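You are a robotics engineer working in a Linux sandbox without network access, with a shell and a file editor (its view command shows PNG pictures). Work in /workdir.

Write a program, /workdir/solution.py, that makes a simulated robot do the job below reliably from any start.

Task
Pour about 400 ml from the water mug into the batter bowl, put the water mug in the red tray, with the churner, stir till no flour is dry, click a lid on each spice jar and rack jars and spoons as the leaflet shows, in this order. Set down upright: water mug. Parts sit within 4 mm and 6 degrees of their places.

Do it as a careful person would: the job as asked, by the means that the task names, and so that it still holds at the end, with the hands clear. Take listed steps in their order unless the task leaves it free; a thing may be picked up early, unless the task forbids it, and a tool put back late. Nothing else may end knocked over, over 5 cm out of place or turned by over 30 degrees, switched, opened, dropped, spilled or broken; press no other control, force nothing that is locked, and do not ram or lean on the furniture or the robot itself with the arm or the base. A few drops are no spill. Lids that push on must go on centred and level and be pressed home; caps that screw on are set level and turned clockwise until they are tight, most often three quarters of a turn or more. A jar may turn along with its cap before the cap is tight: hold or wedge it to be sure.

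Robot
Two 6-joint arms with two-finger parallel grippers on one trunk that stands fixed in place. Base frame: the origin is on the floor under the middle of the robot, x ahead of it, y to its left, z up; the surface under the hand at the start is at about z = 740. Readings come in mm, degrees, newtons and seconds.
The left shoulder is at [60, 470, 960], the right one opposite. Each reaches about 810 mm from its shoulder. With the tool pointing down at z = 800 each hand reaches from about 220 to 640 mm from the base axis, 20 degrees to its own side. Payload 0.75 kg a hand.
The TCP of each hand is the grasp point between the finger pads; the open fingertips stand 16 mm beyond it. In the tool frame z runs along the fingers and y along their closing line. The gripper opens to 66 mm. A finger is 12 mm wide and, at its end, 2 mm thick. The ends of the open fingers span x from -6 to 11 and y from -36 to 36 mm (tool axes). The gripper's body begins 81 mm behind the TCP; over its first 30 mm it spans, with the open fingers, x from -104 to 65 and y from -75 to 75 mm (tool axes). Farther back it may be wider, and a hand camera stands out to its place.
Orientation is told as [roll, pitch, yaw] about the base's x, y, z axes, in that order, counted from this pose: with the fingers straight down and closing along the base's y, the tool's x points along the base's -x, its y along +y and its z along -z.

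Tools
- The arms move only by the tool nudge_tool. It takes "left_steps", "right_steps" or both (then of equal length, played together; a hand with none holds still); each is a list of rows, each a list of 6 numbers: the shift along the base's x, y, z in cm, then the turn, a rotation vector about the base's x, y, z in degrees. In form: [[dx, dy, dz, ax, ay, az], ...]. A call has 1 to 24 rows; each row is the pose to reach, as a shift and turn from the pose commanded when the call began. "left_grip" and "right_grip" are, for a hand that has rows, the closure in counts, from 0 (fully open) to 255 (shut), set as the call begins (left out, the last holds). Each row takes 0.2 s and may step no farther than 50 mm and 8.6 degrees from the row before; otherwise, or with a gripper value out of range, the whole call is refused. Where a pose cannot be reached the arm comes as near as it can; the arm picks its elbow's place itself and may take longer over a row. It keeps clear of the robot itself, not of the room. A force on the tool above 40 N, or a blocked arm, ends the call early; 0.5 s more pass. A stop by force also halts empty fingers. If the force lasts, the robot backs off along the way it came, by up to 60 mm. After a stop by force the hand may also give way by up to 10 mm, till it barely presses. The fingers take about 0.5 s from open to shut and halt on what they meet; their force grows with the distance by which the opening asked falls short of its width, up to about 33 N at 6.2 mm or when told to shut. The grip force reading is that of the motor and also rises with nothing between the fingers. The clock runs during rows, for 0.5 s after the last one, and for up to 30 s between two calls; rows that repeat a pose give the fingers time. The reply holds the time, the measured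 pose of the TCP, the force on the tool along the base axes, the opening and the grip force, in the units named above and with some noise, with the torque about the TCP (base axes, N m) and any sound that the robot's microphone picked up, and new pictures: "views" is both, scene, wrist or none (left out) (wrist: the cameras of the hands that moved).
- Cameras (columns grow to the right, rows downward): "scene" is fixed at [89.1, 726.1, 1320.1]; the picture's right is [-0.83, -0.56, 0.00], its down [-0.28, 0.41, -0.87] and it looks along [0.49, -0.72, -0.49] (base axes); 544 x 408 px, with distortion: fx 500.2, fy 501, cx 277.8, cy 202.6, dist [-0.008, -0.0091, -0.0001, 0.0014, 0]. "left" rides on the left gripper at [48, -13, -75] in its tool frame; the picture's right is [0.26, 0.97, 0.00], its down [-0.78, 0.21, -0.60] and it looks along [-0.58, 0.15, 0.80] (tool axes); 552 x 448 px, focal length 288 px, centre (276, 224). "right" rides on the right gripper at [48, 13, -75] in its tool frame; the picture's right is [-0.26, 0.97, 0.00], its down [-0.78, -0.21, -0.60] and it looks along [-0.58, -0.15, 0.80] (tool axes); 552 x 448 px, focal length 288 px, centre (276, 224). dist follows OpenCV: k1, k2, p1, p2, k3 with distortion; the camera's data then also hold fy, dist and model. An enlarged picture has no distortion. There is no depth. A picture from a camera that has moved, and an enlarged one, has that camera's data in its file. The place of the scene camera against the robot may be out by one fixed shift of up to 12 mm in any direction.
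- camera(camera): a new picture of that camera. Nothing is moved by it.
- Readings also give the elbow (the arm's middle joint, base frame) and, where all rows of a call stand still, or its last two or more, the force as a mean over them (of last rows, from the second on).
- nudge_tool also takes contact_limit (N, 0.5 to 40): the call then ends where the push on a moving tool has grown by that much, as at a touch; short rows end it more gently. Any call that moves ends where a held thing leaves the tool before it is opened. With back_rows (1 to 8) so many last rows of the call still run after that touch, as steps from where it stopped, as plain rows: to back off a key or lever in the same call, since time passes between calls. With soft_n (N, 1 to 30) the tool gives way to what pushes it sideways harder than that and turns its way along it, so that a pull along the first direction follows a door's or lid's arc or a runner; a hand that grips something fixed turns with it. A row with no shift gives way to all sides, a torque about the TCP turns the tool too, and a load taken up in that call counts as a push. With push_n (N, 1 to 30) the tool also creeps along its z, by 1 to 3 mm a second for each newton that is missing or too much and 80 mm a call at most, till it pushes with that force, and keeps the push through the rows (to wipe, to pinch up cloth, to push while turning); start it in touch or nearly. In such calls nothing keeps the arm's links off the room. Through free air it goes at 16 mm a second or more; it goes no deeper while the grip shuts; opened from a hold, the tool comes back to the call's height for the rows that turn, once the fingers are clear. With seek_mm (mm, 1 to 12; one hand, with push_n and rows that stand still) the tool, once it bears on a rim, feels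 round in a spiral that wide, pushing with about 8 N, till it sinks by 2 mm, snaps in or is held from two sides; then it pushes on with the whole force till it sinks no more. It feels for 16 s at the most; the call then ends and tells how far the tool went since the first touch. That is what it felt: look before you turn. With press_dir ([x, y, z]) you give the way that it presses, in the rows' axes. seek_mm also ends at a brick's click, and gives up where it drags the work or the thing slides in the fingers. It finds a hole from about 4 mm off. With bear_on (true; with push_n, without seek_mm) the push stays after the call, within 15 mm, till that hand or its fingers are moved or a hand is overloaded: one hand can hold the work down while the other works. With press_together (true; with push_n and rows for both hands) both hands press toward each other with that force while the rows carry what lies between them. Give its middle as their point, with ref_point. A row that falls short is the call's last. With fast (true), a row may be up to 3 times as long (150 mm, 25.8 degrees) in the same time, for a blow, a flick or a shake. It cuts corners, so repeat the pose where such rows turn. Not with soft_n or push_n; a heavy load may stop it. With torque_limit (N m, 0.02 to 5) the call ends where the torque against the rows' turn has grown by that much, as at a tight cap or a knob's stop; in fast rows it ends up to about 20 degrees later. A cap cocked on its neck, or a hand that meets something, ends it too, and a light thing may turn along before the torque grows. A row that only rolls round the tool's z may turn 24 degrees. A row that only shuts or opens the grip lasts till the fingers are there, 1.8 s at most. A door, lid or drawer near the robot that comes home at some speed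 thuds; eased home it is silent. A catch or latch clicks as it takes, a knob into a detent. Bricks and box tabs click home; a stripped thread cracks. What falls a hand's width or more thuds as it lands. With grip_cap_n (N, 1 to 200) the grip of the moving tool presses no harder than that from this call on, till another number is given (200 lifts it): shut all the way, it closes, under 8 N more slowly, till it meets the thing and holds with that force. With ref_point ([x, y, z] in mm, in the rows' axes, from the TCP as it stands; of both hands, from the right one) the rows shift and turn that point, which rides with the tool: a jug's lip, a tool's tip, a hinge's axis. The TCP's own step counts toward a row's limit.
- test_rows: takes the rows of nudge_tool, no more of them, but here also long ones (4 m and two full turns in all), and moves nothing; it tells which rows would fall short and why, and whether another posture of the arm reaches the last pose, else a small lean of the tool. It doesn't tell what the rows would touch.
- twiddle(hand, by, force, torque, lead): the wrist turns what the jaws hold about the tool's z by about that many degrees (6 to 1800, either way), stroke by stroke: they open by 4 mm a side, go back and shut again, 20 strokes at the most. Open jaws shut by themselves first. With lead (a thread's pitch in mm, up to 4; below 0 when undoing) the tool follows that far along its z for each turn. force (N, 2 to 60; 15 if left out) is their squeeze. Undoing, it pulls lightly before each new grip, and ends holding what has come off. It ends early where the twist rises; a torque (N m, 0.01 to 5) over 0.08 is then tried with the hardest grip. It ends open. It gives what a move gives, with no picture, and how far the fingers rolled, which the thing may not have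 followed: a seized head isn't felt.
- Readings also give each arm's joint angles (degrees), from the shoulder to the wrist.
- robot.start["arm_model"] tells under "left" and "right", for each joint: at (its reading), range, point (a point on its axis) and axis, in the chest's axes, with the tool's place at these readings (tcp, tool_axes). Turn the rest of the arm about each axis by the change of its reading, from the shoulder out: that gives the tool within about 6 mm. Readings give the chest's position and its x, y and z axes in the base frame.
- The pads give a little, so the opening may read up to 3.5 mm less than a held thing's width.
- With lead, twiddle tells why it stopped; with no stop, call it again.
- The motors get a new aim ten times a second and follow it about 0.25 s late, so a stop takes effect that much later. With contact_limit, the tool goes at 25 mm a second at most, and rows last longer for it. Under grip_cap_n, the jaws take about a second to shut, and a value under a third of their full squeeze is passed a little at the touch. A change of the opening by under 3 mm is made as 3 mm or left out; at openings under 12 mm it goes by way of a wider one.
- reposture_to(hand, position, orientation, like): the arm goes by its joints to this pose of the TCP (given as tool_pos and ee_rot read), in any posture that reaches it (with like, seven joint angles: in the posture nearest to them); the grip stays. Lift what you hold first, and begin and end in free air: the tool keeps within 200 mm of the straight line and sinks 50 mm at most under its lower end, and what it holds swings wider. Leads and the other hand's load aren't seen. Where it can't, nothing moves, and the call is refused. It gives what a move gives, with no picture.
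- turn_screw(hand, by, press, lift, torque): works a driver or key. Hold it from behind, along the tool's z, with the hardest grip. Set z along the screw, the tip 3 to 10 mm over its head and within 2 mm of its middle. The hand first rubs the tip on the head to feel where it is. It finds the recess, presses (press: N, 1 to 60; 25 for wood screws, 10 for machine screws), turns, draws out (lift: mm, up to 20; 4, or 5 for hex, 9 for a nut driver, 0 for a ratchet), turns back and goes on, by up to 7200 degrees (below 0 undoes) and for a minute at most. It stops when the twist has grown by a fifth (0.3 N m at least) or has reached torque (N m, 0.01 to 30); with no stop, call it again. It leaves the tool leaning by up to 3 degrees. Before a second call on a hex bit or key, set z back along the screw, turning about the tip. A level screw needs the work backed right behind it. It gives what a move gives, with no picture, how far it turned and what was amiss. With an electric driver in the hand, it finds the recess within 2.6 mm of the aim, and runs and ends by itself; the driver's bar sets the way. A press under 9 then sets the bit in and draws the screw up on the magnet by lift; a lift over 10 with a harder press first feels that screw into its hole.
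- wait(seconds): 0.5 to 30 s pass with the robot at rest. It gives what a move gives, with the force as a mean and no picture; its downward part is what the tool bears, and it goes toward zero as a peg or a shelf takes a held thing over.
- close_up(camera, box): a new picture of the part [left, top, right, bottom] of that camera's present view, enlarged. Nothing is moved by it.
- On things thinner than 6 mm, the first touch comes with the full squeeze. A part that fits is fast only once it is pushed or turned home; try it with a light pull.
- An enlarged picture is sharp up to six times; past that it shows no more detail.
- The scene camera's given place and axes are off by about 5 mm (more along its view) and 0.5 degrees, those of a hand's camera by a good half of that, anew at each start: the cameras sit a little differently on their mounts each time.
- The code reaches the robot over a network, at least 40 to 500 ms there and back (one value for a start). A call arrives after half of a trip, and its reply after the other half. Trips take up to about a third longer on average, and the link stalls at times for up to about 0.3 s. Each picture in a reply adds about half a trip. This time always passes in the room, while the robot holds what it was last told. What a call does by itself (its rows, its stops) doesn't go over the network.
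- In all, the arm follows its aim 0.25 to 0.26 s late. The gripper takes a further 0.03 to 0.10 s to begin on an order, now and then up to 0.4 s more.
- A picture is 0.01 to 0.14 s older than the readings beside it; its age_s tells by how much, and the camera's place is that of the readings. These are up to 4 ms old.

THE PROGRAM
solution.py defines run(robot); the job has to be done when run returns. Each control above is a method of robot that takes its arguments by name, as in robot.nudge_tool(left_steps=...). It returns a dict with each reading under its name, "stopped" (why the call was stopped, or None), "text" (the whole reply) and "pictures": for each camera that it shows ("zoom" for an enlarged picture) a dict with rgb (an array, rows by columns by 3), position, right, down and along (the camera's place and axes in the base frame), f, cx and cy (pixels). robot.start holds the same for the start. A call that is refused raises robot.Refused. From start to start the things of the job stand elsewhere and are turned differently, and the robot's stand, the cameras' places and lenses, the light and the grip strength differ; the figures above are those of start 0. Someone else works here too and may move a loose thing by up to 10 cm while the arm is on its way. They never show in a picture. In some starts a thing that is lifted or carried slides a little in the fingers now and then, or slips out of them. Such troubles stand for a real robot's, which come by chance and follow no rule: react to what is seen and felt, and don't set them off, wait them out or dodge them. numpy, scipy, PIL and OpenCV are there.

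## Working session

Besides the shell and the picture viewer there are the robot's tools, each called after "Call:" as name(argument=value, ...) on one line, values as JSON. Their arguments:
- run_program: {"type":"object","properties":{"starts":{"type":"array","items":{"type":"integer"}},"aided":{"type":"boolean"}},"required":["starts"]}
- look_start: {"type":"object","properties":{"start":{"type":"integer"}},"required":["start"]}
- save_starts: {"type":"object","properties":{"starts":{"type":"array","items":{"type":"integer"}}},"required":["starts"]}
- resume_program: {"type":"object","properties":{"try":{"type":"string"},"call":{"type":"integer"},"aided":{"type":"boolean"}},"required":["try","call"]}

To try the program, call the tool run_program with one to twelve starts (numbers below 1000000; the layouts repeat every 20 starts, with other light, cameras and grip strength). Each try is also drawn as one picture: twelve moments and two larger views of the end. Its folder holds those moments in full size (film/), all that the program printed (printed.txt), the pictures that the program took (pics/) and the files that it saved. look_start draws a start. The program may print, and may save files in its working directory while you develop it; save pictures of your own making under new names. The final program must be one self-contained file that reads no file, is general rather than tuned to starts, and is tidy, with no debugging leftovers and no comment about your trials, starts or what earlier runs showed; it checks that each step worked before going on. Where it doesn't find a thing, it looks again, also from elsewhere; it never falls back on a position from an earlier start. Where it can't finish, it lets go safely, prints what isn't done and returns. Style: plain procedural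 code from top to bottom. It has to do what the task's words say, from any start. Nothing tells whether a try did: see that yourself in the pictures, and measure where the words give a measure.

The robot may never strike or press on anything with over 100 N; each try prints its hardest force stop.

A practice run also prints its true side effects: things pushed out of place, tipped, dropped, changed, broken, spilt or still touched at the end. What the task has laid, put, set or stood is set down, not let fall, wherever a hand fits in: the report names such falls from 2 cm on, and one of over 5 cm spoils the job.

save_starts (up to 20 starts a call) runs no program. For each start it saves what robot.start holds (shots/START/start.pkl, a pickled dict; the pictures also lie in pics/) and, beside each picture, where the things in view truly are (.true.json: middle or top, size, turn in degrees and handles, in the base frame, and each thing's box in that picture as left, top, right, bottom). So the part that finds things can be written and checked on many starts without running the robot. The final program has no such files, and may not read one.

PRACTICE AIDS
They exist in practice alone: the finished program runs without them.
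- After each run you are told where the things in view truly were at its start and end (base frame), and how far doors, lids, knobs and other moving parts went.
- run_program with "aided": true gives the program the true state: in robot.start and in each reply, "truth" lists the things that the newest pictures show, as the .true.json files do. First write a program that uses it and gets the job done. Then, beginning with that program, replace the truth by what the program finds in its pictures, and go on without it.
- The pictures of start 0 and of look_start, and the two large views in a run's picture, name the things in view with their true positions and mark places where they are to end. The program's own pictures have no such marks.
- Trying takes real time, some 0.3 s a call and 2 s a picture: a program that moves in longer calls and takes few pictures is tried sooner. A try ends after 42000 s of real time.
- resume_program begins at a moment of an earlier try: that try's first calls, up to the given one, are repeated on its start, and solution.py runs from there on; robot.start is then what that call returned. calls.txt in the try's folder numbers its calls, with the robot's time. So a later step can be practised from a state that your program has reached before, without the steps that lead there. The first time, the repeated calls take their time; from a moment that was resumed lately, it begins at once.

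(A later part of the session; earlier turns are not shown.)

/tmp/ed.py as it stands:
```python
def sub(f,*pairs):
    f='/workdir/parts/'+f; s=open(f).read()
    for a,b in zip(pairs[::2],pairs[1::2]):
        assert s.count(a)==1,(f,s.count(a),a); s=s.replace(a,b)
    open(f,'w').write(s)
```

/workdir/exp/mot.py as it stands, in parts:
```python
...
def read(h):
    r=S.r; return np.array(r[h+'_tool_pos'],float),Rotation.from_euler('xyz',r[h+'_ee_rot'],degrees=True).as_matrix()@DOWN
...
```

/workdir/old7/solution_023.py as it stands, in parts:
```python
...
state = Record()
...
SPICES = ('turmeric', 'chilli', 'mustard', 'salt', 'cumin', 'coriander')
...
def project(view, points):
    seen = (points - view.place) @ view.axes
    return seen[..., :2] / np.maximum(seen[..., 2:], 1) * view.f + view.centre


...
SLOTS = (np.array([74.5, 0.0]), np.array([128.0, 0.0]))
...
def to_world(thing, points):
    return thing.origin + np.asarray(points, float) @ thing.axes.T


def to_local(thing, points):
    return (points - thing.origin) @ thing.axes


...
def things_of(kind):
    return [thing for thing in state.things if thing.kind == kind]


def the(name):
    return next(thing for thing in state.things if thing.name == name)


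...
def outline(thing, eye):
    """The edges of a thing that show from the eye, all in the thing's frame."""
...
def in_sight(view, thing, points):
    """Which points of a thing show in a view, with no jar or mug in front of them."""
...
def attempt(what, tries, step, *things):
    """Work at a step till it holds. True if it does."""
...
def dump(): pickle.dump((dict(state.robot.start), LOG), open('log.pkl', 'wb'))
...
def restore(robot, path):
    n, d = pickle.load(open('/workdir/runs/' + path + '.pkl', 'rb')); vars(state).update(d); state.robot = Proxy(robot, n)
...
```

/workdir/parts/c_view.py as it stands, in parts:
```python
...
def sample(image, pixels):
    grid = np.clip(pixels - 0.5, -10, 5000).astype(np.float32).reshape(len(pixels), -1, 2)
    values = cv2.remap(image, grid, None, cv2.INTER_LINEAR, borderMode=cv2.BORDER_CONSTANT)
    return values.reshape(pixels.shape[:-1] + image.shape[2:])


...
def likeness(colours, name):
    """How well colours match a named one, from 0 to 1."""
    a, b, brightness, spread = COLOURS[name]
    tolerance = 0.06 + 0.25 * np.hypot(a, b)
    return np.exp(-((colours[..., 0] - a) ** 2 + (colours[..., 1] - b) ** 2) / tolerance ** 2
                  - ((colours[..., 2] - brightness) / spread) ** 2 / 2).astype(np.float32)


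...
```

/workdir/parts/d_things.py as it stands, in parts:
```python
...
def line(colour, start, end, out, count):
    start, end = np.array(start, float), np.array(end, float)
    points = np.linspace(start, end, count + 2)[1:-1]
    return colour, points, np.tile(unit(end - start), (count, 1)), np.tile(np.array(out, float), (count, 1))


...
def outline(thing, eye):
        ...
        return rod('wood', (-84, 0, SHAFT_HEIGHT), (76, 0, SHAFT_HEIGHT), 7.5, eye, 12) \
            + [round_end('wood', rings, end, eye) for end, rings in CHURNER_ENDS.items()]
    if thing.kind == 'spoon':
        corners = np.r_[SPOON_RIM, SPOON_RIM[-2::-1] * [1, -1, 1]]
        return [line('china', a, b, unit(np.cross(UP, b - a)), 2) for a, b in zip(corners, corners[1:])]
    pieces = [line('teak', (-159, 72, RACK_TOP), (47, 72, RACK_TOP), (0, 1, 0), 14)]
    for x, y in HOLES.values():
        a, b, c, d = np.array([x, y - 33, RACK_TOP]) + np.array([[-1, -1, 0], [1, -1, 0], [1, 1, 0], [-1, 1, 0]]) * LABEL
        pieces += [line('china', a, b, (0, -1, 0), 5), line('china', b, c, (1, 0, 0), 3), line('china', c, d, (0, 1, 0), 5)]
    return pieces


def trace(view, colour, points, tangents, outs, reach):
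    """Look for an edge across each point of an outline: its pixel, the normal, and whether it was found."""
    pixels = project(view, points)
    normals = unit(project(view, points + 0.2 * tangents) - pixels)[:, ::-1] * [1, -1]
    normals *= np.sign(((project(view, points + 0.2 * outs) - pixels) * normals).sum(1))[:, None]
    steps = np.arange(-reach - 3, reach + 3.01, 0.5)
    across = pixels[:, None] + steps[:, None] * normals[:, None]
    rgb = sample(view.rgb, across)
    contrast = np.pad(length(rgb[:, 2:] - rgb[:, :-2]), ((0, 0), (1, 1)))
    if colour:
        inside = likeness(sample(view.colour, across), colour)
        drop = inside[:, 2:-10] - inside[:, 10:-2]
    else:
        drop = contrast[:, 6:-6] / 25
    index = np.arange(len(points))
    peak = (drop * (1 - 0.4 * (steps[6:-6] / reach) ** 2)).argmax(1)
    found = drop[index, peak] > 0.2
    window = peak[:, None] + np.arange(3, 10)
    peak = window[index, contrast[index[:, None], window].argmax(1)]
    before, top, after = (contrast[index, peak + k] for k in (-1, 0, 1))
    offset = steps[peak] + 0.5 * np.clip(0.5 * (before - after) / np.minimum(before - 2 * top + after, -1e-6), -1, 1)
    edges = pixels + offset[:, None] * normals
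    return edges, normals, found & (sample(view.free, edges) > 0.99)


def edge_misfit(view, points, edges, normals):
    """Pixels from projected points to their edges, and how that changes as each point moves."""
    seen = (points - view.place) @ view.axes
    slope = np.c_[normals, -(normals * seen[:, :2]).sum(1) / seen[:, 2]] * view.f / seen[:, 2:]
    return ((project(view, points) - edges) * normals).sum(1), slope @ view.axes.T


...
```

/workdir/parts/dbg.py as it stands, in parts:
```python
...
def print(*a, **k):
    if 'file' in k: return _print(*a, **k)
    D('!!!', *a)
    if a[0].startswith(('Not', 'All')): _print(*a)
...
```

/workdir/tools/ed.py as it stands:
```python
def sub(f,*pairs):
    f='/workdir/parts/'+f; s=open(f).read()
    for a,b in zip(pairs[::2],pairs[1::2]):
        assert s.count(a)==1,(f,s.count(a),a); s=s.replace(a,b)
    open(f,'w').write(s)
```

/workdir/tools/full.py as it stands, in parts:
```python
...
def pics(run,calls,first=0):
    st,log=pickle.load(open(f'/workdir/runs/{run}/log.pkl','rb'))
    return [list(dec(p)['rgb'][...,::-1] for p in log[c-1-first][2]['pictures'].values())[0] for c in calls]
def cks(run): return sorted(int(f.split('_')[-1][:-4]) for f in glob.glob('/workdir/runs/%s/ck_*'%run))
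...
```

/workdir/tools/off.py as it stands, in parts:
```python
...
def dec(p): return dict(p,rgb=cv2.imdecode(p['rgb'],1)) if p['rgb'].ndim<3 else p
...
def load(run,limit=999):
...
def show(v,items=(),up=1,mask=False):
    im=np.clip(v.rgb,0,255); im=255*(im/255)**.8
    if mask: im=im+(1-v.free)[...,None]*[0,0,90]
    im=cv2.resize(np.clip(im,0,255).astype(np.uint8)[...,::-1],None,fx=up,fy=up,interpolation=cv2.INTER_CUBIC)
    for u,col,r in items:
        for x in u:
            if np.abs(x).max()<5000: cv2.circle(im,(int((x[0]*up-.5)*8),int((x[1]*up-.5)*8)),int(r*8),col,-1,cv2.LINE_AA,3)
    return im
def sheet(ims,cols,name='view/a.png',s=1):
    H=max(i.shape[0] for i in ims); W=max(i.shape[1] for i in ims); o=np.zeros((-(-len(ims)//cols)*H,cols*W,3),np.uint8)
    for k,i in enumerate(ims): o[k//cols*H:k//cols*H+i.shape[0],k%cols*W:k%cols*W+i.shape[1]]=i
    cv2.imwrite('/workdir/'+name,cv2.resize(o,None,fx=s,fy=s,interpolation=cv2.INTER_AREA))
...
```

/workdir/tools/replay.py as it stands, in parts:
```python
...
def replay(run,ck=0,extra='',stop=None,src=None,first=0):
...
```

Call:
run_program(starts=[41,43,45,48,51,57], aided=true)

```text
start 41: the program ran to its end; ended at 940 s after 399 calls; force stops 0; side effects: none; picture: runs/025_start41/film.png
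truly, at the start (base frame, mm): water mug middle [452.0, 331.0, 805.0], turned -158.0 degrees; batter bowl middle [584.0, 63.0, 780.0], turned -93.0 degrees; mug tray top [622.0, 250.0, 745.0], turned -107.0 degrees; churner middle [450.0, 113.0, 756.0], turned 2.0 degrees; teak spice rack middle [629.0, -243.0, 754.0], turned -91.0 degrees; turmeric jar middle [485.0, -251.0, 769.0], turned 86.0 degrees; chilli jar middle [295.0, 39.0, 769.0], turned 12.0 degrees; mustard jar middle [509.0, -318.0, 769.0], turned 88.0 degrees; salt jar middle [402.0, -280.0, 769.0], turned 46.0 degrees; cumin jar middle [661.0, -519.0, 769.0], turned 92.0 degrees; coriander jar middle [280.0, -264.0, 769.0], turned -162.0 degrees; tasting spoon middle [422.0, -583.0, 758.0], turned 151.0 degrees; tasting spoon middle [570.0, -506.0, 758.0], turned -96.0 degrees; steel jar lid middle [317.0, -43.0, 747.0], turned 149.0 degrees; steel jar lid middle [463.0, -87.0, 747.0], turned 103.0 degrees; steel jar lid middle [490.0, -165.0, 747.0], turned 172.0 degrees
truly, at the end (base frame, mm): water mug middle [452.0, 331.0, 805.0], turned -158.0 degrees; batter bowl middle [584.0, 63.0, 780.0], turned -93.0 degrees; mug tray top [622.0, 250.0, 745.0], turned -107.0 degrees; churner middle [450.0, 113.0, 756.0], turned 2.0 degrees; teak spice rack middle [629.0, -243.0, 754.0], turned -91.0 degrees; turmeric jar middle [485.0, -251.0, 769.0], turned 86.0 degrees; chilli jar middle [295.0, 39.0, 769.0], turned 12.0 degrees; mustard jar middle [509.0, -318.0, 769.0], turned 88.0 degrees; salt jar middle [402.0, -280.0, 769.0], turned 46.0 degrees; cumin jar middle [661.0, -519.0, 769.0], turned 92.0 degrees; coriander jar middle [280.0, -264.0, 769.0], turned -162.0 degrees; tasting spoon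 middle [430.0, -588.0, 758.0], turned 160.0 degrees; tasting spoon middle [512.0, -450.0, 758.0], turned -94.0 degrees; steel jar lid middle [317.0, -43.0, 747.0], turned 149.0 degrees; steel jar lid middle [463.0, -87.0, 747.0], turned 103.0 degrees; steel jar lid middle [490.0, -165.0, 747.0], turned 172.0 degrees
All trials

start 43: the program ran to its end; ended at 792 s after 396 calls; force stops 0; side effects: none; picture: runs/025_start43/film.png
truly, at the start (base frame, mm): water mug middle [497.0, 390.0, 805.0], turned 115.0 degrees; batter bowl middle [637.0, 202.0, 780.0], turned -176.0 degrees; mug tray top [751.0, 380.0, 745.0], turned -88.0 degrees; churner middle [405.0, 246.0, 756.0], turned -1.0 degrees; teak spice rack middle [632.0, -89.0, 754.0], turned -88.0 degrees; turmeric jar middle [507.0, -93.0, 769.0], turned -70.0 degrees; chilli jar middle [489.0, 117.0, 769.0], turned 177.0 degrees; mustard jar middle [451.0, -18.0, 769.0], turned -175.0 degrees; salt jar middle [339.0, 31.0, 769.0], turned 99.0 degrees; cumin jar middle [512.0, -167.0, 769.0], turned 18.0 degrees; coriander jar middle [330.0, 194.0, 769.0], turned -17.0 degrees; tasting spoon middle [695.0, -349.0, 758.0], turned -98.0 degrees; tasting spoon middle [605.0, -343.0, 758.0], turned -109.0 degrees; steel jar lid middle [424.0, 55.0, 747.0], turned -92.0 degrees; steel jar lid middle [306.0, -225.0, 747.0], turned 17.0 degrees; steel jar lid middle [235.0, 54.0, 747.0], turned -147.0 degrees
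truly, at the end (base frame, mm): water mug middle [497.0, 390.0, 805.0], turned 115.0 degrees; batter bowl middle [637.0, 202.0, 780.0], turned -176.0 degrees; mug tray top [751.0, 380.0, 745.0], turned -88.0 degrees; churner middle [405.0, 246.0, 756.0], turned -1.0 degrees; teak spice rack middle [632.0, -89.0, 754.0], turned -88.0 degrees; turmeric jar middle [507.0, -93.0, 769.0], turned -70.0 degrees; chilli jar middle [489.0, 117.0, 769.0], turned 177.0 degrees; mustard jar middle [451.0, -18.0, 769.0], turned -175.0 degrees; salt jar middle [339.0, 31.0, 769.0], turned 99.0 degrees; cumin jar middle [512.0, -167.0, 769.0], turned 18.0 degrees; coriander jar middle [330.0, 194.0, 769.0], turned -17.0 degrees; tasting spoon middle [695.0, -349.0, 758.0], turned -98.0 degrees; tasting spoon middle [611.0, -333.0, 758.0], turned -120.0 degrees; steel jar lid middle [424.0, 55.0, 747.0], turned -92.0 degrees; steel jar lid middle [306.0, -225.0, 747.0], turned 17.0 degrees; steel jar lid middle [235.0, 54.0, 747.0], turned -147.0 degrees
All trials

start 45: the program ran to its end; ended at 717 s after 379 calls; force stops 0; side effects: none; picture: runs/025_start45/film.png
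truly, at the start (base frame, mm): water mug middle [495.0, 242.0, 805.0], turned 120.0 degrees; batter bowl middle [606.0, 53.0, 780.0], turned -94.0 degrees; mug tray top [710.0, 269.0, 745.0], turned -73.0 degrees; churner middle [365.0, 122.0, 756.0], turned 10.0 degrees; teak spice rack middle [643.0, -245.0, 754.0], turned -95.0 degrees; turmeric jar middle [600.0, -589.0, 769.0], turned -16.0 degrees; chilli jar middle [284.0, -298.0, 769.0], turned -68.0 degrees; mustard jar middle [603.0, -459.0, 769.0], turned -147.0 degrees; salt jar middle [512.0, -202.0, 769.0], turned 125.0 degrees; cumin jar middle [418.0, -146.0, 769.0], turned 14.0 degrees; coriander jar middle [500.0, -359.0, 769.0], turned 64.0 degrees; tasting spoon middle [691.0, -562.0, 758.0], turned -100.0 degrees; tasting spoon middle [501.0, -629.0, 758.0], turned -134.0 degrees; steel jar lid middle [299.0, -66.0, 747.0], turned -103.0 degrees; steel jar lid middle [382.0, -309.0, 747.0], turned -5.0 degrees; steel jar lid middle [436.0, -219.0, 747.0], turned -102.0 degrees
truly, at the end (base frame, mm): water mug middle [495.0, 242.0, 805.0], turned 120.0 degrees; batter bowl middle [606.0, 53.0, 780.0], turned -94.0 degrees; mug tray top [710.0, 269.0, 745.0], turned -73.0 degrees; churner middle [365.0, 122.0, 756.0], turned 10.0 degrees; teak spice rack middle [643.0, -245.0, 754.0], turned -95.0 degrees; turmeric jar middle [600.0, -589.0, 769.0], turned -16.0 degrees; chilli jar middle [284.0, -298.0, 769.0], turned -68.0 degrees; mustard jar middle [603.0, -459.0, 769.0], turned -147.0 degrees; salt jar middle [512.0, -202.0, 769.0], turned 125.0 degrees; cumin jar middle [418.0, -146.0, 769.0], turned 14.0 degrees; coriander jar middle [500.0, -359.0, 769.0], turned 64.0 degrees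; tasting spoon middle [691.0, -562.0, 758.0], turned -100.0 degrees; tasting spoon middle [523.0, -615.0, 758.0], turned -142.0 degrees; steel jar lid middle [299.0, -66.0, 747.0], turned -103.0 degrees; steel jar lid middle [382.0, -309.0, 747.0], turned -5.0 degrees; steel jar lid middle [436.0, -219.0, 747.0], turned -102.0 degrees
All trials

start 48: the program ran to its end; ended at 909 s after 389 calls; force stops 0; side effects: none; picture: runs/025_start48/film.png
truly, at the start (base frame, mm): water mug middle [506.0, 306.0, 805.0], turned -77.0 degrees; batter bowl middle [578.0, 101.0, 780.0], turned -93.0 degrees; mug tray top [721.0, 303.0, 745.0], turned -82.0 degrees; churner middle [401.0, 161.0, 756.0], turned 2.0 degrees; teak spice rack middle [642.0, -174.0, 754.0], turned -91.0 degrees; turmeric jar middle [454.0, -194.0, 769.0], turned -19.0 degrees; chilli jar middle [340.0, 178.0, 769.0], turned -170.0 degrees; mustard jar middle [764.0, -499.0, 769.0], turned 57.0 degrees; salt jar middle [314.0, 67.0, 769.0], turned -67.0 degrees; cumin jar middle [334.0, -221.0, 769.0], turned 47.0 degrees; coriander jar middle [420.0, -115.0, 769.0], turned -136.0 degrees; tasting spoon middle [593.0, -433.0, 758.0], turned 147.0 degrees; tasting spoon middle [489.0, -489.0, 758.0], turned 95.0 degrees; steel jar lid middle [512.0, -111.0, 747.0], turned -56.0 degrees; steel jar lid middle [332.0, -63.0, 747.0], turned -64.0 degrees; steel jar lid middle [249.0, -77.0, 747.0], turned 59.0 degrees
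truly, at the end (base frame, mm): water mug middle [506.0, 306.0, 805.0], turned -77.0 degrees; batter bowl middle [578.0, 101.0, 780.0], turned -93.0 degrees; mug tray top [721.0, 303.0, 745.0], turned -82.0 degrees; churner middle [401.0, 161.0, 756.0], turned 2.0 degrees; teak spice rack middle [642.0, -174.0, 754.0], turned -91.0 degrees; turmeric jar middle [454.0, -194.0, 769.0], turned -19.0 degrees; chilli jar middle [340.0, 178.0, 769.0], turned -170.0 degrees; mustard jar middle [764.0, -499.0, 769.0], turned 57.0 degrees; salt jar middle [314.0, 67.0, 769.0], turned -67.0 degrees; cumin jar middle [334.0, -221.0, 769.0], turned 47.0 degrees; coriander jar middle [420.0, -115.0, 769.0], turned -136.0 degrees; tasting spoon middle [602.0, -438.0, 758.0], turned 149.0 degrees; tasting spoon middle [481.0, -401.0, 758.0], turned 99.0 degrees; steel jar lid middle [512.0, -111.0, 747.0], turned -56.0 degrees; steel jar lid middle [332.0, -63.0, 747.0], turned -64.0 degrees; steel jar lid middle [249.0, -77.0, 747.0], turned 59.0 degrees
All trials

start 51: the program ran to its end; ended at 866 s after 368 calls; force stops 0; side effects: none; picture: runs/025_start51/film.png
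truly, at the start (base frame, mm): water mug middle [495.0, 392.0, 805.0], turned 120.0 degrees; batter bowl middle [614.0, 203.0, 780.0], turned -87.0 degrees; mug tray top [639.0, 380.0, 745.0], turned -88.0 degrees; churner middle [397.0, 266.0, 756.0], turned -3.0 degrees; teak spice rack middle [630.0, -90.0, 754.0], turned -90.0 degrees; turmeric jar middle [473.0, -75.0, 769.0], turned -62.0 degrees; chilli jar middle [474.0, 115.0, 769.0], turned 167.0 degrees; mustard jar middle [655.0, -290.0, 769.0], turned -102.0 degrees; salt jar middle [354.0, -73.0, 769.0], turned 115.0 degrees; cumin jar middle [512.0, -447.0, 769.0], turned 155.0 degrees; coriander jar middle [386.0, 72.0, 769.0], turned 81.0 degrees; tasting spoon middle [725.0, -436.0, 758.0], turned -13.0 degrees; tasting spoon middle [585.0, -331.0, 758.0], turned -87.0 degrees; steel jar lid middle [323.0, 285.0, 747.0], turned -25.0 degrees; steel jar lid middle [438.0, -2.0, 747.0], turned -108.0 degrees; steel jar lid middle [337.0, -158.0, 747.0], turned 128.0 degrees
truly, at the end (base frame, mm): water mug middle [495.0, 392.0, 805.0], turned 120.0 degrees; batter bowl middle [614.0, 203.0, 780.0], turned -87.0 degrees; mug tray top [639.0, 380.0, 745.0], turned -88.0 degrees; churner middle [397.0, 266.0, 756.0], turned -3.0 degrees; teak spice rack middle [630.0, -90.0, 754.0], turned -90.0 degrees; turmeric jar middle [473.0, -75.0, 769.0], turned -62.0 degrees; chilli jar middle [474.0, 115.0, 769.0], turned 167.0 degrees; mustard jar middle [655.0, -290.0, 769.0], turned -102.0 degrees; salt jar middle [354.0, -73.0, 769.0], turned 115.0 degrees; cumin jar middle [512.0, -447.0, 769.0], turned 155.0 degrees; coriander jar middle [386.0, 72.0, 769.0], turned 81.0 degrees; tasting spoon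 middle [725.0, -436.0, 758.0], turned -13.0 degrees; tasting spoon middle [597.0, -300.0, 756.0], turned -65.0 degrees; steel jar lid middle [323.0, 285.0, 747.0], turned -25.0 degrees; steel jar lid middle [438.0, -2.0, 747.0], turned -108.0 degrees; steel jar lid middle [337.0, -158.0, 747.0], turned 128.0 degrees
All trials

start 57: the program ran to its end; ended at 758 s after 343 calls; force stops 0; side effects: none; picture: runs/025_start57/film.png
truly, at the start (base frame, mm): water mug middle [442.0, 376.0, 805.0], turned -138.0 degrees; batter bowl middle [582.0, 102.0, 780.0], turned -92.0 degrees; mug tray top [675.0, 295.0, 745.0], turned -75.0 degrees; churner middle [441.0, 143.0, 756.0], turned -1.0 degrees; teak spice rack middle [615.0, -174.0, 754.0], turned -92.0 degrees; turmeric jar middle [450.0, -532.0, 769.0], turned 0.0 degrees; chilli jar middle [346.0, 101.0, 769.0], turned -161.0 degrees; mustard jar middle [426.0, -453.0, 769.0], turned 153.0 degrees; salt jar middle [408.0, -115.0, 769.0], turned 93.0 degrees; cumin jar middle [745.0, -354.0, 769.0], turned 118.0 degrees; coriander jar middle [490.0, -49.0, 769.0], turned 71.0 degrees; tasting spoon middle [720.0, -441.0, 758.0], turned -4.0 degrees; tasting spoon middle [334.0, -156.0, 758.0], turned 86.0 degrees; steel jar lid middle [525.0, 257.0, 747.0], turned -87.0 degrees; steel jar lid middle [242.0, -176.0, 747.0], turned -78.0 degrees; steel jar lid middle [469.0, -227.0, 747.0], turned -65.0 degrees
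truly, at the end (base frame, mm): water mug middle [442.0, 376.0, 805.0], turned -138.0 degrees; batter bowl middle [582.0, 102.0, 780.0], turned -92.0 degrees; mug tray top [675.0, 295.0, 745.0], turned -75.0 degrees; churner middle [441.0, 143.0, 756.0], turned -1.0 degrees; teak spice rack middle [615.0, -174.0, 754.0], turned -92.0 degrees; turmeric jar middle [450.0, -532.0, 769.0], turned 0.0 degrees; chilli jar middle [346.0, 101.0, 769.0], turned -161.0 degrees; mustard jar middle [426.0, -453.0, 769.0], turned 153.0 degrees; salt jar middle [408.0, -115.0, 769.0], turned 93.0 degrees; cumin jar middle [745.0, -354.0, 769.0], turned 118.0 degrees; coriander jar middle [490.0, -49.0, 769.0], turned 71.0 degrees; tasting spoon middle [720.0, -441.0, 758.0], turned -4.0 degrees; tasting spoon middle [280.0, -225.0, 758.0], turned 104.0 degrees; steel jar lid middle [525.0, 257.0, 747.0], turned -87.0 degrees; steel jar lid middle [242.0, -176.0, 747.0], turned -78.0 degrees; steel jar lid middle [469.0, -227.0, 747.0], turned -65.0 degrees
All trials
```

```bash
cd /workdir; cat > /tmp/t.py <<'E'
import glob,re,sys
for f in sorted(glob.glob('runs/%s_*/dbg.txt'%sys.argv[1])):
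    t=open(f,errors='ignore').read(); o=[]
    for l in t.split('\n'):
        if 'TRIAL' in l:
            w=re.sub(r'\s+',' ',l).replace('[ ','[').replace(' ]',']').split(' ')
            g=re.findall(r'\[([^\]]*)\]',' '.join(w[1:])); G=[float(x) for x in g[1].split()]
            o.append('c%s f%s z%s %.1f>%.1f '%(w[3],w[4][0],g[0].split()[2],G[0],G[-1])+(('T'+w[w.index('tilt')+1]+' '+' '.join(w[w.index('moved')+1:])) if 'moved' in w else 'LOST'))
        elif '!!!' in l and 'All' not in l: o.append(l[:80])
    print(f[14:16],' | '.join(o))
E
python /tmp/t.py 025
```

```text
41 c13 f1 z-2.1 18.9>18.9 T3 [-1.6 0.2] -0.5 | c7 f1 z-1.2 19.4>19.4 T2 [-1.1 -0.8] 0.9 | [119] !!! (7, 14) the spoon 1 is not where it was 32.3 | c13 f1 z0.1 19.5>17.8 T6 [-3.1 2.1] 4.4 | c7 f1 z-1.4 19.5>19.5 T1 [-0.2 0.5] -1.5 | c21 f1 z-1.3 18.9>18.7 T4 [-1.4 -0.1] 2.5 | c13 f1 z-1.4 19.4>19.4 T2 [-1.4 1.2] -0.1 | c7 f1 z3. 19.7>19.7 T2 [-1.2 -0.7] 0.9 | c21 f1 z-1.8 18.7>18.7 T1 [0.6 0.6] 0.2 | c13 f1 z-1.5 19.2>19.2 T3 [-0.1 0.4] 1.1 | c7 f1 z-0.8 19.8>19.8 T1 [0.2 0.2] -0.3 | c21 f1 z-0.8 19.4>19.4 T2 [-0.5 -0.3] 0.7
43 c7 f1 z0.3 19.5>19.5 T0 [-0.1 -0.2] 0.0 | c21 f1 z-4.7 18.0>17.8 T2 [-1.1 0.1] -0.8 | c13 f1 z0.2 19.2>19.2 T1 [-0.9 0.4] -1.5 | c7 f1 z-2.3 19.1>19.1 T2 [-2.8 -0.5] -1.3 | c21 f1 z-0.8 19.3>19.2 T1 [-0.5 -0.9] -0.1 | c13 f1 z-3.7 17.8>17.6 T3 [-1.4 2.2] 3.8 | [246] !!! (7,) e commanded pose is now the measured one 4.3 | c21 f1 z3.8 20.1>20.1 T2 [-0.3 -0.] 1.6 | c13 f1 z0.8 19.2>19.1 T1 [-0.5 -1.2] 0.2 | c7 f1 z-0.9 19.3>19.2 T2 [-1.6 -0.3] -1.4 | c21 f1 z-3.6 18.1>17.6 T3 [-4.1 0.6] 1.9 | c13 f1 z0.5 19.1>18.9 T3 [-0.1 0.1] 1.2
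45 c21 f1 z-1.3 18.5>18.5 T2 [-0.7 -0.5] 0.1 | c13 f1 z-1. 19.5>19.4 T1 [-0.3 0.8] 0.6 | c7 f1 z-1.8 18.5>18.5 T38 [-14.4 -1.5] -3.8 | c21 f1 z-2.7 18.9>18.9 T1 [-0.3 -0.6] 0.0 | c13 f1 z-3. 17.9>17.9 T2 [-0.5 1.6] 0.3 | c7 f1 z1.2 19.0>19.0 T6 [-2.6 -1.9] -5.1 | c21 f1 z-1.8 19.2>19.1 T2 [-0.4 0.9] 0.7 | c13 f1 z-1.2 19.4>19.2 T2 [-1.4 0.6] -0.5 | c7 f1 z2.5 19.2>19.2 T23 [-2.1 -0.2] 2.1 | c21 f1 z-0.3 19.0>18.2 T4 [-1.1 0.6] -1.3 | c13 f1 z-1.4 18.5>18.5 T1 [-0.9 0.3] -1.3 | c7 f1 z1.1 19.8>19.8 T2 [-0.7 0.1] -1.4
48 c7 f1 z-2.7 18.7>18.7 T1 [-0.9 0.1] 3.9 | c21 f1 z-0.5 19.7>19.5 T2 [-1. 0.2] 1.8 | c13 f1 z-2.5 18.9>18.9 T3 [-2.7 -0.7] 0.0 | [143] !!! (7,) the spoon 2 is not where it was 31.5 | c21 f1 z-1.3 18.7>18.7 T3 [-1.5 -0.1] 0.1 | c13 f0 z-0.7 20.4>20.4 T2 [-1.4 0.7] 1.1 | c7 f1 z-0.6 19.1>19.1 T1 [0.7 1.5] 2.0 | c21 f0 z-0.2 20.2>19.9 T0 [-0.5 0.3] -1.4 | c13 f1 z-1.4 17.4>17.0 T26 [-4.1 -4.1] -3.5 | c7 f0 z-0.9 20.4>20.4 T3 [-1.5 0.3] 0.8 | c21 f1 z-2.9 18.7>18.5 T2 [-1.8 0.8] 0.4 | c13 f0 z-2.1 17.4>17.4 T1 [-4.8 0.7] 1.5
51 [67] !!! (7, 14) the spoon 2 is not where it was 32.5 | [85] !!! (13,) the spoon 2 is not where it was 32.2 | c7 f0 z-0.3 18.0>18.0 T4 [-4. 2.8] 5.6 | c21 f0 z-2.2 16.4>16.4 T16 [-4. 2.7] 2.6 | c13 f0 z-2.6 18.0>18.0 T3 [-0.7 0.7] -0.4 | c7 f0 z-5. 18.9>18.9 T3 [-1. 0.8] -0.9 | c21 f0 z-0.6 18.3>18.3 T1 [-1.2 -1.] 0.0 | [244] !!! (13,) the spoon 2 is not where it was 32.2 | c7 f1 z-0.3 20.1>20.1 T15 [-2.1 -1.1] 0.5 | c21 f0 z-1.5 20.1>20.1 T15 [-0.1 0.1] -1.1 | c13 f0 z-1.2 20.5>20.1 T15 [0.5 0.1] -1.0 | c7 f0 z-3.5 20.5>20.5 T15 [-0.6 -0.4] -0.3
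57 c21 f0 z-1.1 18.0>18.0 T1 [-1.4 0.1] -0.5 | c13 f0 z-1.3 18.0>17.4 T6 [-3. 1.4] -0.6 | c7 f0 z0.1 18.0>18.0 T1 [-2.2 0.8] 1.7 | [149] !!! (7, 14) the spoon 2 is not where it was 32.2 | c13 f0 z-1.1 18.0>18.0 T0 [-3. -0.1] -1.1 | [203] !!! (7,) e commanded pose is now the measured one 8.7 | [225] !!! (7, 14) the spoon 2 is not where it was 31.6 | c13 f0 z0.1 17.7>15.9 T17 [-6.1 -2.2] -5.3 | [276] !!! (7,) the spoon 2 is not where it was 32.5 | c21 f0 z-0.2 16.8>16.8 T20 [-4.2 -3.3] -5.7 | [326] !!! (13,) e commanded pose is now the measured one 0.0 | [343] !!! (7,) the spoon 2 is not where it was 31.9
```

```bash
cd /workdir && cat > /tmp/p.py <<'E'
exec(open('/workdir/tools/full.py').read())
import re
def trial_pics(run):
    st,log=pickle.load(open(f'/workdir/runs/{run}/log.pkl','rb')); out=[]
    for c,(n,k,r) in enumerate(log):
        if r and r.get('pictures') and 'right' in r['pictures'] and 12<r['right_finger_gap']<23: out.append((c+1,r['right_finger_gap'],dec(r['pictures']['right'])['rgb'][...,::-1]))
    return out
ims=[]
for run,idx in (('025_start57',(0,4)),('025_start48',(0,4)),('025_start51',(0,6))):
    P=trial_pics(run)
    for i in idx:
        c,g,im=P[i]; im=np.ascontiguousarray(im[60:400,60:460]); cv2.putText(im,'%s %d %.1f'%(run[-2:],c,g),(5,20),0,.7,(0,0,255),2); ims.append(im)
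sheet(ims,3)
E
python /tmp/p.py
```

```text
(no output)
```

View /workdir/view/a.png

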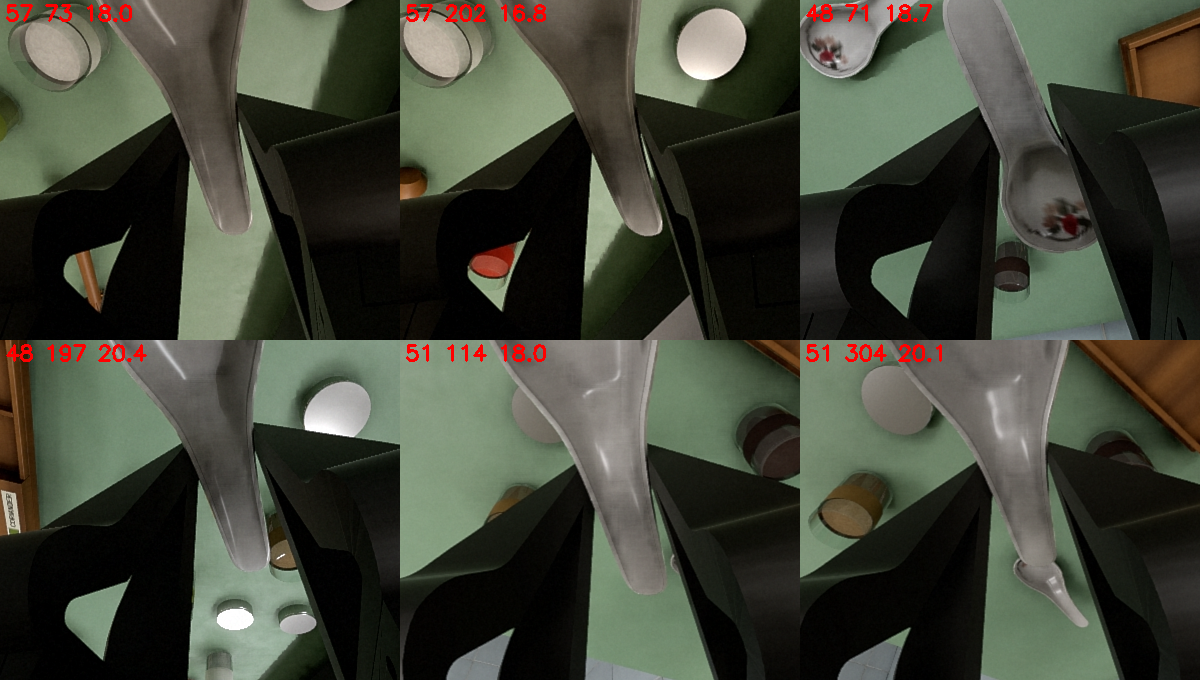

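```bash
cd /workdir; cat tools/replay.py
```

```text
# replay(run, ck, extra='', stop=None): runs a try's solution.py (+extra source defining main) from a checkpoint on its logged replies
import pickle,sys,os,cv2,numpy as np
class End(BaseException): pass
def replay(run,ck=0,extra='',stop=None,src=None,first=0):
    st,log=pickle.load(open(f'/workdir/runs/{run}/log.pkl','rb')); os.makedirs('/tmp/replay',exist_ok=True); os.chdir('/tmp/replay')
    G={'__name__':'sol'}; src=src or f'/workdir/runs/{run}/solution.py'; exec(compile(open(src).read()+extra,src,'exec'),G)
    G['DBG']=open('/tmp/replay/dbg.txt','w',buffering=1); G['dump']=lambda:None
    class R:
        start=st; Refused=type('Refused',(Exception,),{}); i=ck-first
        def __getattr__(s,name):
            def g(**k):
                G['last_args']=k
                if s.i>=len(log) or (stop and G['state'].robot.n>=stop) or log[s.i][0]!=name: raise End()
                s.i+=1
                if log[s.i-1][2] is None: raise s.Refused('x')
                r=dict(log[s.i-1][2])
                if r.get('pictures'): r['pictures']={c:dict(p,rgb=cv2.imdecode(p['rgb'],1)) for c,p in r['pictures'].items()}
                return r
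            return g
    try: G['main'](R())
    except End as e:
        tb=e.__traceback__; G['frames']={}
        while tb: G['frames'][tb.tb_frame.f_code.co_name]=tb.tb_frame.f_locals; tb=tb.tb_next
    os.chdir('/workdir'); return G
```

```bash
cd /workdir && cat > /tmp/r.py <<'E'
import sys,glob,re; exec(open('/workdir/tools/replay.py').read())
for run in sys.argv[1:]:
    L=open(f'/workdir/runs/{run}/dbg.txt',errors='ignore').read()
    c=int(re.findall(r'\[(\d+)\] ===== rack the turmeric',L)[0])
    extra='''
OUT=[]; PIC=[]
__s=sight
def sight(view, thing, spread, reaches=(8,4,2.5), *a):
    fit=__s(view,thing,spread,reaches,*a)
    if fit and thing.kind=='rack' and reaches[0]>8:
        pieces=outline(thing,to_local(fit,view.place)); local=np.concatenate([p[1] for p in pieces]); outs=np.concatenate([p[3] for p in pieces])
        shown=in_sight(view,thing,to_world(fit,local)); good=np.array([(abs(fit.local-p).sum(1)<1e-6).any() for p in local]); x=abs(outs[:,0])>.5
        OUT.append('%%d:%%.2f(%%d/%%d)'%%(state.robot.n,fit.match,(good&x).sum(),(shown&x).sum())); PIC.append((state.robot.n,view.rgb,project(view,to_world(fit,local[shown&good])),project(view,to_world(fit,local[shown&~good]))))
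    return fit
def main(robot):
    restore(robot,'%s/ck_%d'); jars=[the(n) for n in SPICES]
    for jar in jars: attempt('rack the %%s jar' %% jar.name, 5, rack_jar, jar)
    for spoon, slot in zip(sorted(things_of('spoon'), key=lambda spoon: spoon.origin[0]), SLOTS): attempt('rack %%s' %% spoon.name, 6, rack_spoon, spoon, slot)
def checkpoint(t): pass
'''%(run,c)
    G=replay(run,c,extra,stop=c+560,src='/workdir/old7/solution_023.py'); print(run[-2:],' '.join(G['OUT'])); pickle.dump(G['PIC'],open('/tmp/pic_%s.pkl'%run[-2:],'wb'))
E
(python /tmp/r.py 023_start43 023_start57 023_start44 & python /tmp/r.py 023_start48 023_start41 023_start45; wait) 2>&1 | grep -v "^While\|^Not\|^All" | cut -c1-300
```

```text
48 358:0.98(8/8) 414:0.95(8/8) 535:0.88(9/9) 573:0.95(9/9) 619:0.96(12/12) 650:1.00(6/6) 701:1.00(8/8) 735:0.78(9/9) 763:0.57(6/11) 765:0.76(9/9) 793:0.68(9/12)
41 299:1.00(4/4) 332:1.00(9/9) 365:1.00(9/9) 395:1.00(9/9) 423:1.00(9/9) 454:1.00(9/9) 482:0.85(9/9) 505:0.74(10/13)
45 308:0.90(9/9) 372:0.93(9/9) 409:0.98(11/11) 437:0.96(12/12) 466:0.97(8/8) 499:1.00(9/9) 528:0.87(11/11) 567:0.88(10/10) 594:0.72(10/13)
43 394:0.87(9/9) 509:0.85(8/9) 615:0.85(8/9) 737:0.84(6/6) 851:0.85(6/7)
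57 321:0.98(9/9) 350:1.00(6/6) 390:0.98(9/9) 510:1.00(9/9) 638:1.00(9/9) 667:0.98(12/12) 697:1.00(9/9) 749:1.00(9/9) 780:0.40(1/7) 782:0.43(3/9)
44 366:0.92(9/9) 397:0.93(6/6) 531:0.97(9/9) 562:0.98(9/9) 600:0.94(12/12) 635:1.00(9/9) 665:1.00(9/9) 696:0.85(9/9) 736:0.61(8/10)
```

```bash
cd /workdir && cat > /tmp/p.py <<'E'
exec(open('/workdir/tools/off.py').read())
ims=[]
for run,c in (('43',394),('57',780),('48',763),('44',736)):
    n,rgb,g,b=[p for p in pickle.load(open('/tmp/pic_%s.pkl'%run,'rb')) if p[0]==c][0]
    v=Record(rgb=rgb); ims.append(show(v,[(g,(0,255,0),1.3),(b,(0,0,255),1.3)],up=1.3))
sheet(ims,2)
E
python /tmp/p.py
```

```text
(no output)
```

View /workdir/view/a.png

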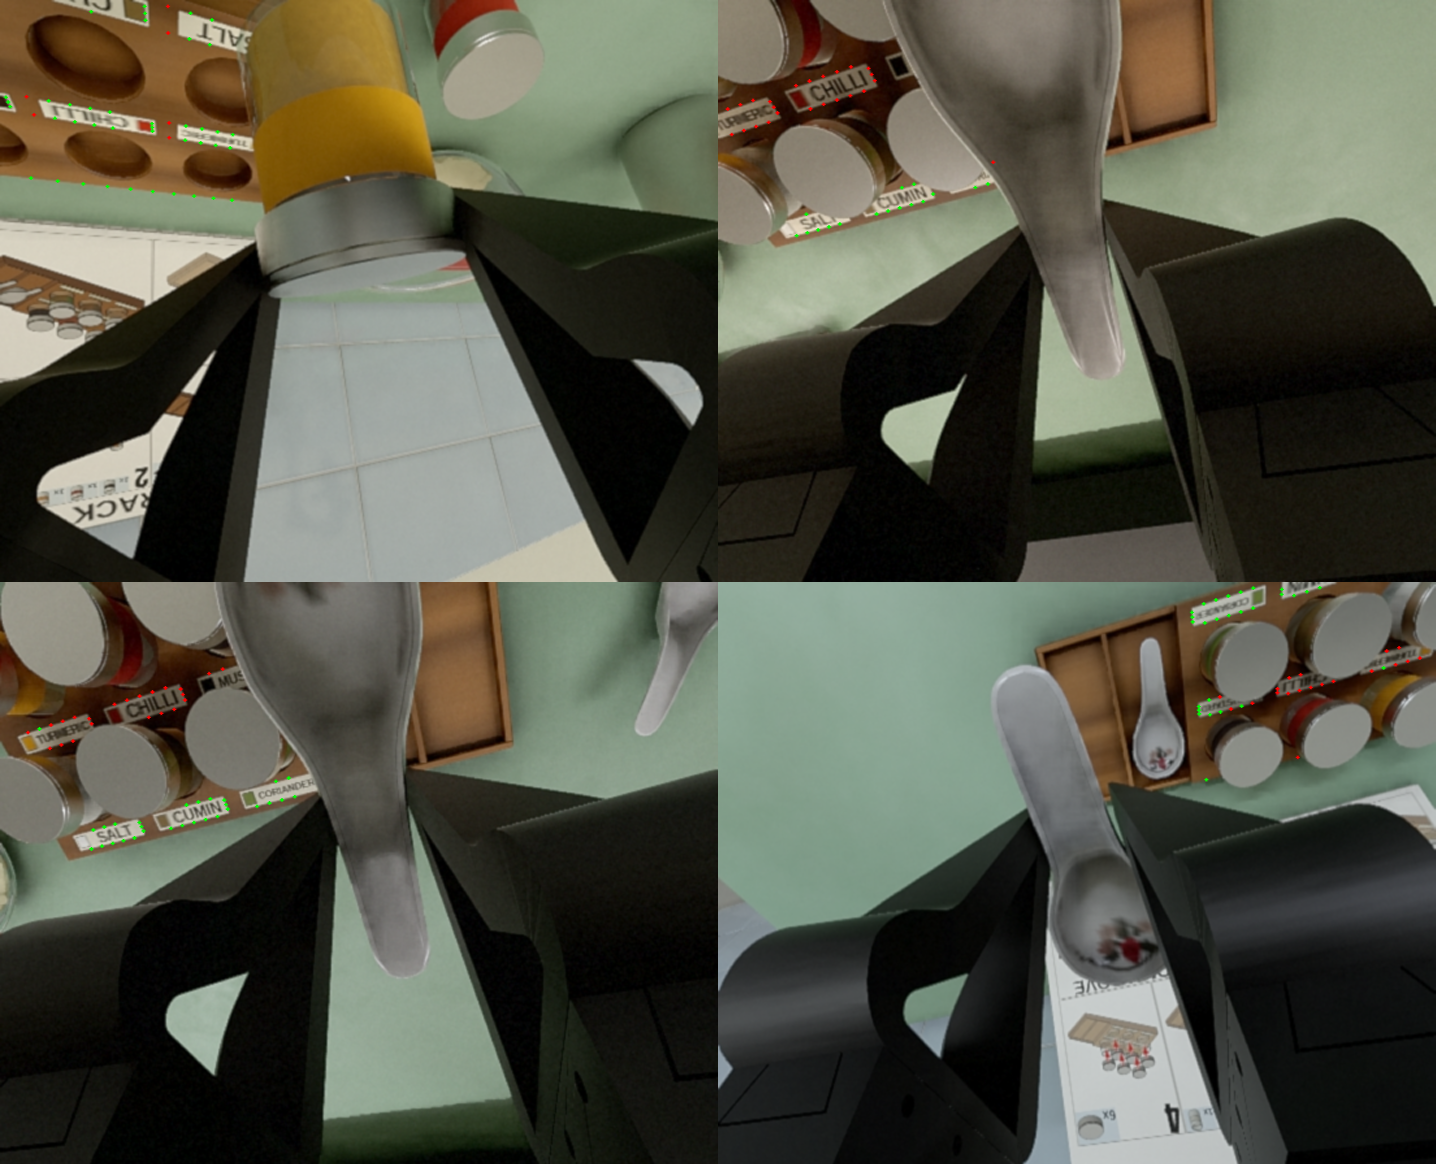

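```bash
cd /workdir && sed -i "s/PIC.append((state.robot.n,view.rgb,project(view,to_world(fit,local\[shown&good\])),project(view,to_world(fit,local\[shown&~good\]))))/PIC.append(pickle.dumps((state.robot.n,view,state.things)))/" /tmp/r.py && (python /tmp/r.py 023_start43 023_start57 023_start44 023_start49 & python /tmp/r.py 023_start48 023_start41 023_start45 023_start47; wait) >/dev/null 2>&1
cat > /tmp/q.py <<'E'
exec(open('/workdir/tools/full.py').read())
np.set_printoptions(precision=1)
for run in ('41','43','44','45','47','48','49','57'):
    o=[]
    for p in pickle.load(open('/tmp/pic_%s.pkl'%run,'rb')):
        n,view,state.things=pickle.loads(p); rack=the('rack')
        f=sight(view,rack,(8,8,1,0,0,5),(20,10,5,3)); d=to_local(rack,f.origin)
        o.append('%.2f[%.1f %.1f]'%(f.match,d[0],d[1]))
    print(run,' '.join(o))
E
python /tmp/q.py; python - <<'E'
exec(open('tools/ed.py').read())
sub('d_things.py',
"""        inside = likeness(sample(view.colour, across), colour)
""","""        colours = sample(view.colour, across)
        inside = colours[..., 2] / 1.6 if colour == 'pale' else likeness(colours, colour)
""",
"[line('china', a, b, (0, -1, 0), 5), line('china', b, c, (1, 0, 0), 3), line('china', c, d, (0, 1, 0), 5)]",
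"[line('pale', a, b, (0, -1, 0), 5), line('pale', b, c, (1, 0, 0), 3), line('pale', c, d, (0, 1, 0), 5)]")
E
python /tmp/q.py
```

```text
41 1.00[-0.2 0.4] 1.00[-0.1 0.0] 1.00[-0.3 -0.3] 1.00[-0.2 0.1] 1.00[-0.4 0.0] 1.00[-0.1 0.1] 0.85[-0.8 0.2] 0.74[-0.4 0.1]
43 0.87[0.1 -0.5] 0.85[-0.0 -0.1] 0.85[-0.3 -0.2] 0.84[-0.2 0.3] 0.85[0.1 -0.1]
44 0.92[-0.3 0.0] 0.93[-0.4 0.2] 0.97[-0.3 0.0] 0.98[-0.1 -0.8] 0.94[-0.4 0.4] 1.00[-0.1 0.0] 1.00[-0.3 0.1] 0.85[-0.1 0.2] 0.61[-0.7 -0.3]
45 0.90[-0.2 -0.1] 0.93[-0.1 0.4] 0.98[-0.5 0.0] 0.96[0.1 0.0] 0.97[-0.4 0.2] 1.00[-0.4 0.3] 0.87[-0.2 -0.5] 0.88[-0.4 0.3] 0.72[-0.4 -0.0]
47 1.00[-0.4 0.4] 0.94[-0.1 -0.3] 0.92[-0.5 0.1] 0.98[-0.0 -0.2] 1.00[-0.4 0.2] 0.96[-0.6 -0.1] 0.77[-0.3 0.2] 0.76[-0.9 0.2]
48 0.98[-0.8 0.8] 0.95[0.3 -1.0] 0.88[-0.2 0.7] 0.95[-0.3 -0.4] 0.96[-0.3 -0.1] 1.00[-0.5 0.1] 1.00[-0.4 -0.0] 0.78[-0.3 0.1] 0.57[-0.4 0.0] 0.76[-0.1 -0.3] 0.68[-0.5 0.5]
49 1.00[-1.4 3.0] 1.00[1.2 -2.5] 1.00[-0.5 -0.5] 1.00[-0.5 0.1] 1.00[-0.1 -0.0] 0.90[-0.4 0.1] 0.79[-0.4 0.1] 0.76[-0.3 0.1]
57 0.98[-0.4 0.4] 1.00[-0.2 -0.1] 0.98[-0.4 -0.6] 1.00[-0.2 -0.4] 1.00[-0.2 -0.1] 0.98[-0.3 0.4] 1.00[0.1 0.1] 1.00[-0.7 -0.3] 0.40[0.3 -0.3] 0.43[0.5 -0.0]
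41 1.00[-0.2 0.4] 1.00[-0.1 0.0] 1.00[-0.3 -0.3] 1.00[-0.2 0.1] 1.00[-0.4 0.0] 1.00[-0.2 0.1] 1.00[-0.8 0.2] 1.00[-0.4 0.1]
43 0.87[0.1 -0.5] 0.87[-0.1 -0.0] 0.88[-0.3 -0.1] 0.84[-0.2 0.3] 0.85[0.1 -0.1]
44 1.00[-0.3 0.1] 0.93[-0.4 0.2] 0.91[-0.3 0.0] 1.00[-0.1 -0.8] 1.00[-0.4 0.4] 1.00[-0.1 0.0] 1.00[-0.3 0.1] 1.00[-0.1 0.2] 0.81[10.5 -0.3]
45 0.96[-0.2 -0.1] 0.93[-0.1 0.4] 1.00[-0.5 0.0] 1.00[0.0 0.0] 0.97[-0.4 0.2] 1.00[-0.4 0.3] 1.00[-0.2 -0.4] 1.00[-0.4 0.3] 1.00[-0.4 -0.0]
47 1.00[-0.4 0.4] 0.94[-0.1 -0.3] 0.94[-0.5 0.1] 1.00[-0.0 -0.2] 1.00[-0.4 0.2] 1.00[-0.6 -0.1] 0.98[-0.3 0.2] 1.00[-0.8 0.3]
48 1.00[-0.8 0.8] 0.97[0.3 -1.0] 0.88[-0.2 0.7] 0.98[-0.3 -0.4] 1.00[-0.2 -0.1] 1.00[-0.5 0.1] 1.00[-0.5 0.0] 0.97[-0.2 0.1] 1.00[-0.4 -0.2] 0.95[-0.5 -0.5] 1.00[-0.6 0.5]
49 1.00[-1.3 3.0] 1.00[1.2 -2.5] 1.00[-0.5 -0.4] 1.00[-0.5 0.1] 1.00[-0.1 -0.0] 1.00[-0.4 0.2] 1.00[-0.4 0.1] 1.00[-0.3 0.1]
57 1.00[-0.4 0.4] 0.97[-0.2 -0.2] 0.98[-0.4 -0.6] 1.00[-0.2 -0.4] 1.00[-0.2 -0.1] 1.00[-0.3 0.3] 1.00[0.1 0.1] 1.00[-0.7 -0.3] 0.97[-0.0 -0.6] 0.95[0.3 -0.4]
```

```bash
cd /workdir && cat > /tmp/q2.py <<'E'
exec(open('/workdir/tools/full.py').read())
np.set_printoptions(precision=2)
R={}
cands={'right':('teak',(159,-66,20),(159,66,20),(1,0,0)),'left':('teak',(-159,-66,28),(-159,66,28),(-1,0,0)),'back':('teak',(-159,72,28),(47,72,28),(0,1,0)),'back2':('teak',(55,72,20),(155,72,20),(0,1,0)),
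 'front':('teak',(-159,-72,28),(47,-72,28),(0,-1,0)),'front2':('teak',(55,-72,20),(155,-72,20),(0,-1,0)),'labelL':('pale',(-55-26.4,-67,28),(-55-26.4,-55,28),(-1,0,0)),'labelR':('pale',(-55+26.4,-67,28),(-55+26.4,-55,28),(1,0,0))}
for run in ('41','44','45','47','48','49','57'):
    for p in pickle.load(open('/tmp/pic_%s.pkl'%run,'rb')):
        n,view,state.things=pickle.loads(p); rack=the('rack')
        f=sight(view,rack,(8,8,1,0,0,5),(8,5,3)); eye=to_local(f,view.place)
        for k,(col,a,b,out) in cands.items():
            if col=='teak' and (eye-a)@out>0: continue
            c,P,T,O=line(col,a,b,out,8 if col=='teak' else 3); W=to_world(f,P)
            e,nn,found=trace(view,c,W,T@f.axes.T,O@f.axes.T,5); ok=in_sight(view,rack,W)
            m,sl=edge_misfit(view,W,e,nn); sl=sl@f.axes
            for i in np.nonzero(ok)[0]: R.setdefault(k,[]).append((found[i],m[i],sl[i]@out,sl[i,2]))
for k,r in R.items():
    r=np.array(r,float); g=r[r[:,0]>0]
    for _ in range(3):
        x=np.linalg.lstsq(np.r_[g[:,2:],[[0,.5]]],np.r_[-g[:,1],0],rcond=None)[0]; res=g[:,1]+g[:,2:]@x; g=g[abs(res)<max(1,2.5*res.std())]
    print(k,len(r),'found',int(r[:,0].sum()),'kept',len(g),'out,z',x,'rms px %.2f'%res.std(),'mean mm %.2f'%np.mean(-g[:,1]/g[:,2]))
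E
python /tmp/q2.py
```

```text
left 116 found 115 kept 115 out,z [-0.17 -0.35] rms px 0.22 mean mm -0.55
back 87 found 85 kept 84 out,z [ 0.46 -0.42] rms px 0.20 mean mm 0.01
back2 162 found 160 kept 160 out,z [ 1.69 -2.01] rms px 1.98 mean mm -0.02
labelL 134 found 134 kept 134 out,z [-0.33  0.34] rms px 0.22 mean mm -0.14
right 99 found 95 kept 95 out,z [-3.3   1.59] rms px 1.65 mean mm -3.19
labelR 108 found 108 kept 108 out,z [-0.   0.1] rms px 0.14 mean mm -0.03
front 64 found 44 kept 44 out,z [-0.48 -0.55] rms px 0.17 mean mm -0.52
front2 14 found 14 kept 14 out,z [-1.53 -2.32] rms px 1.76 mean mm -2.29
```

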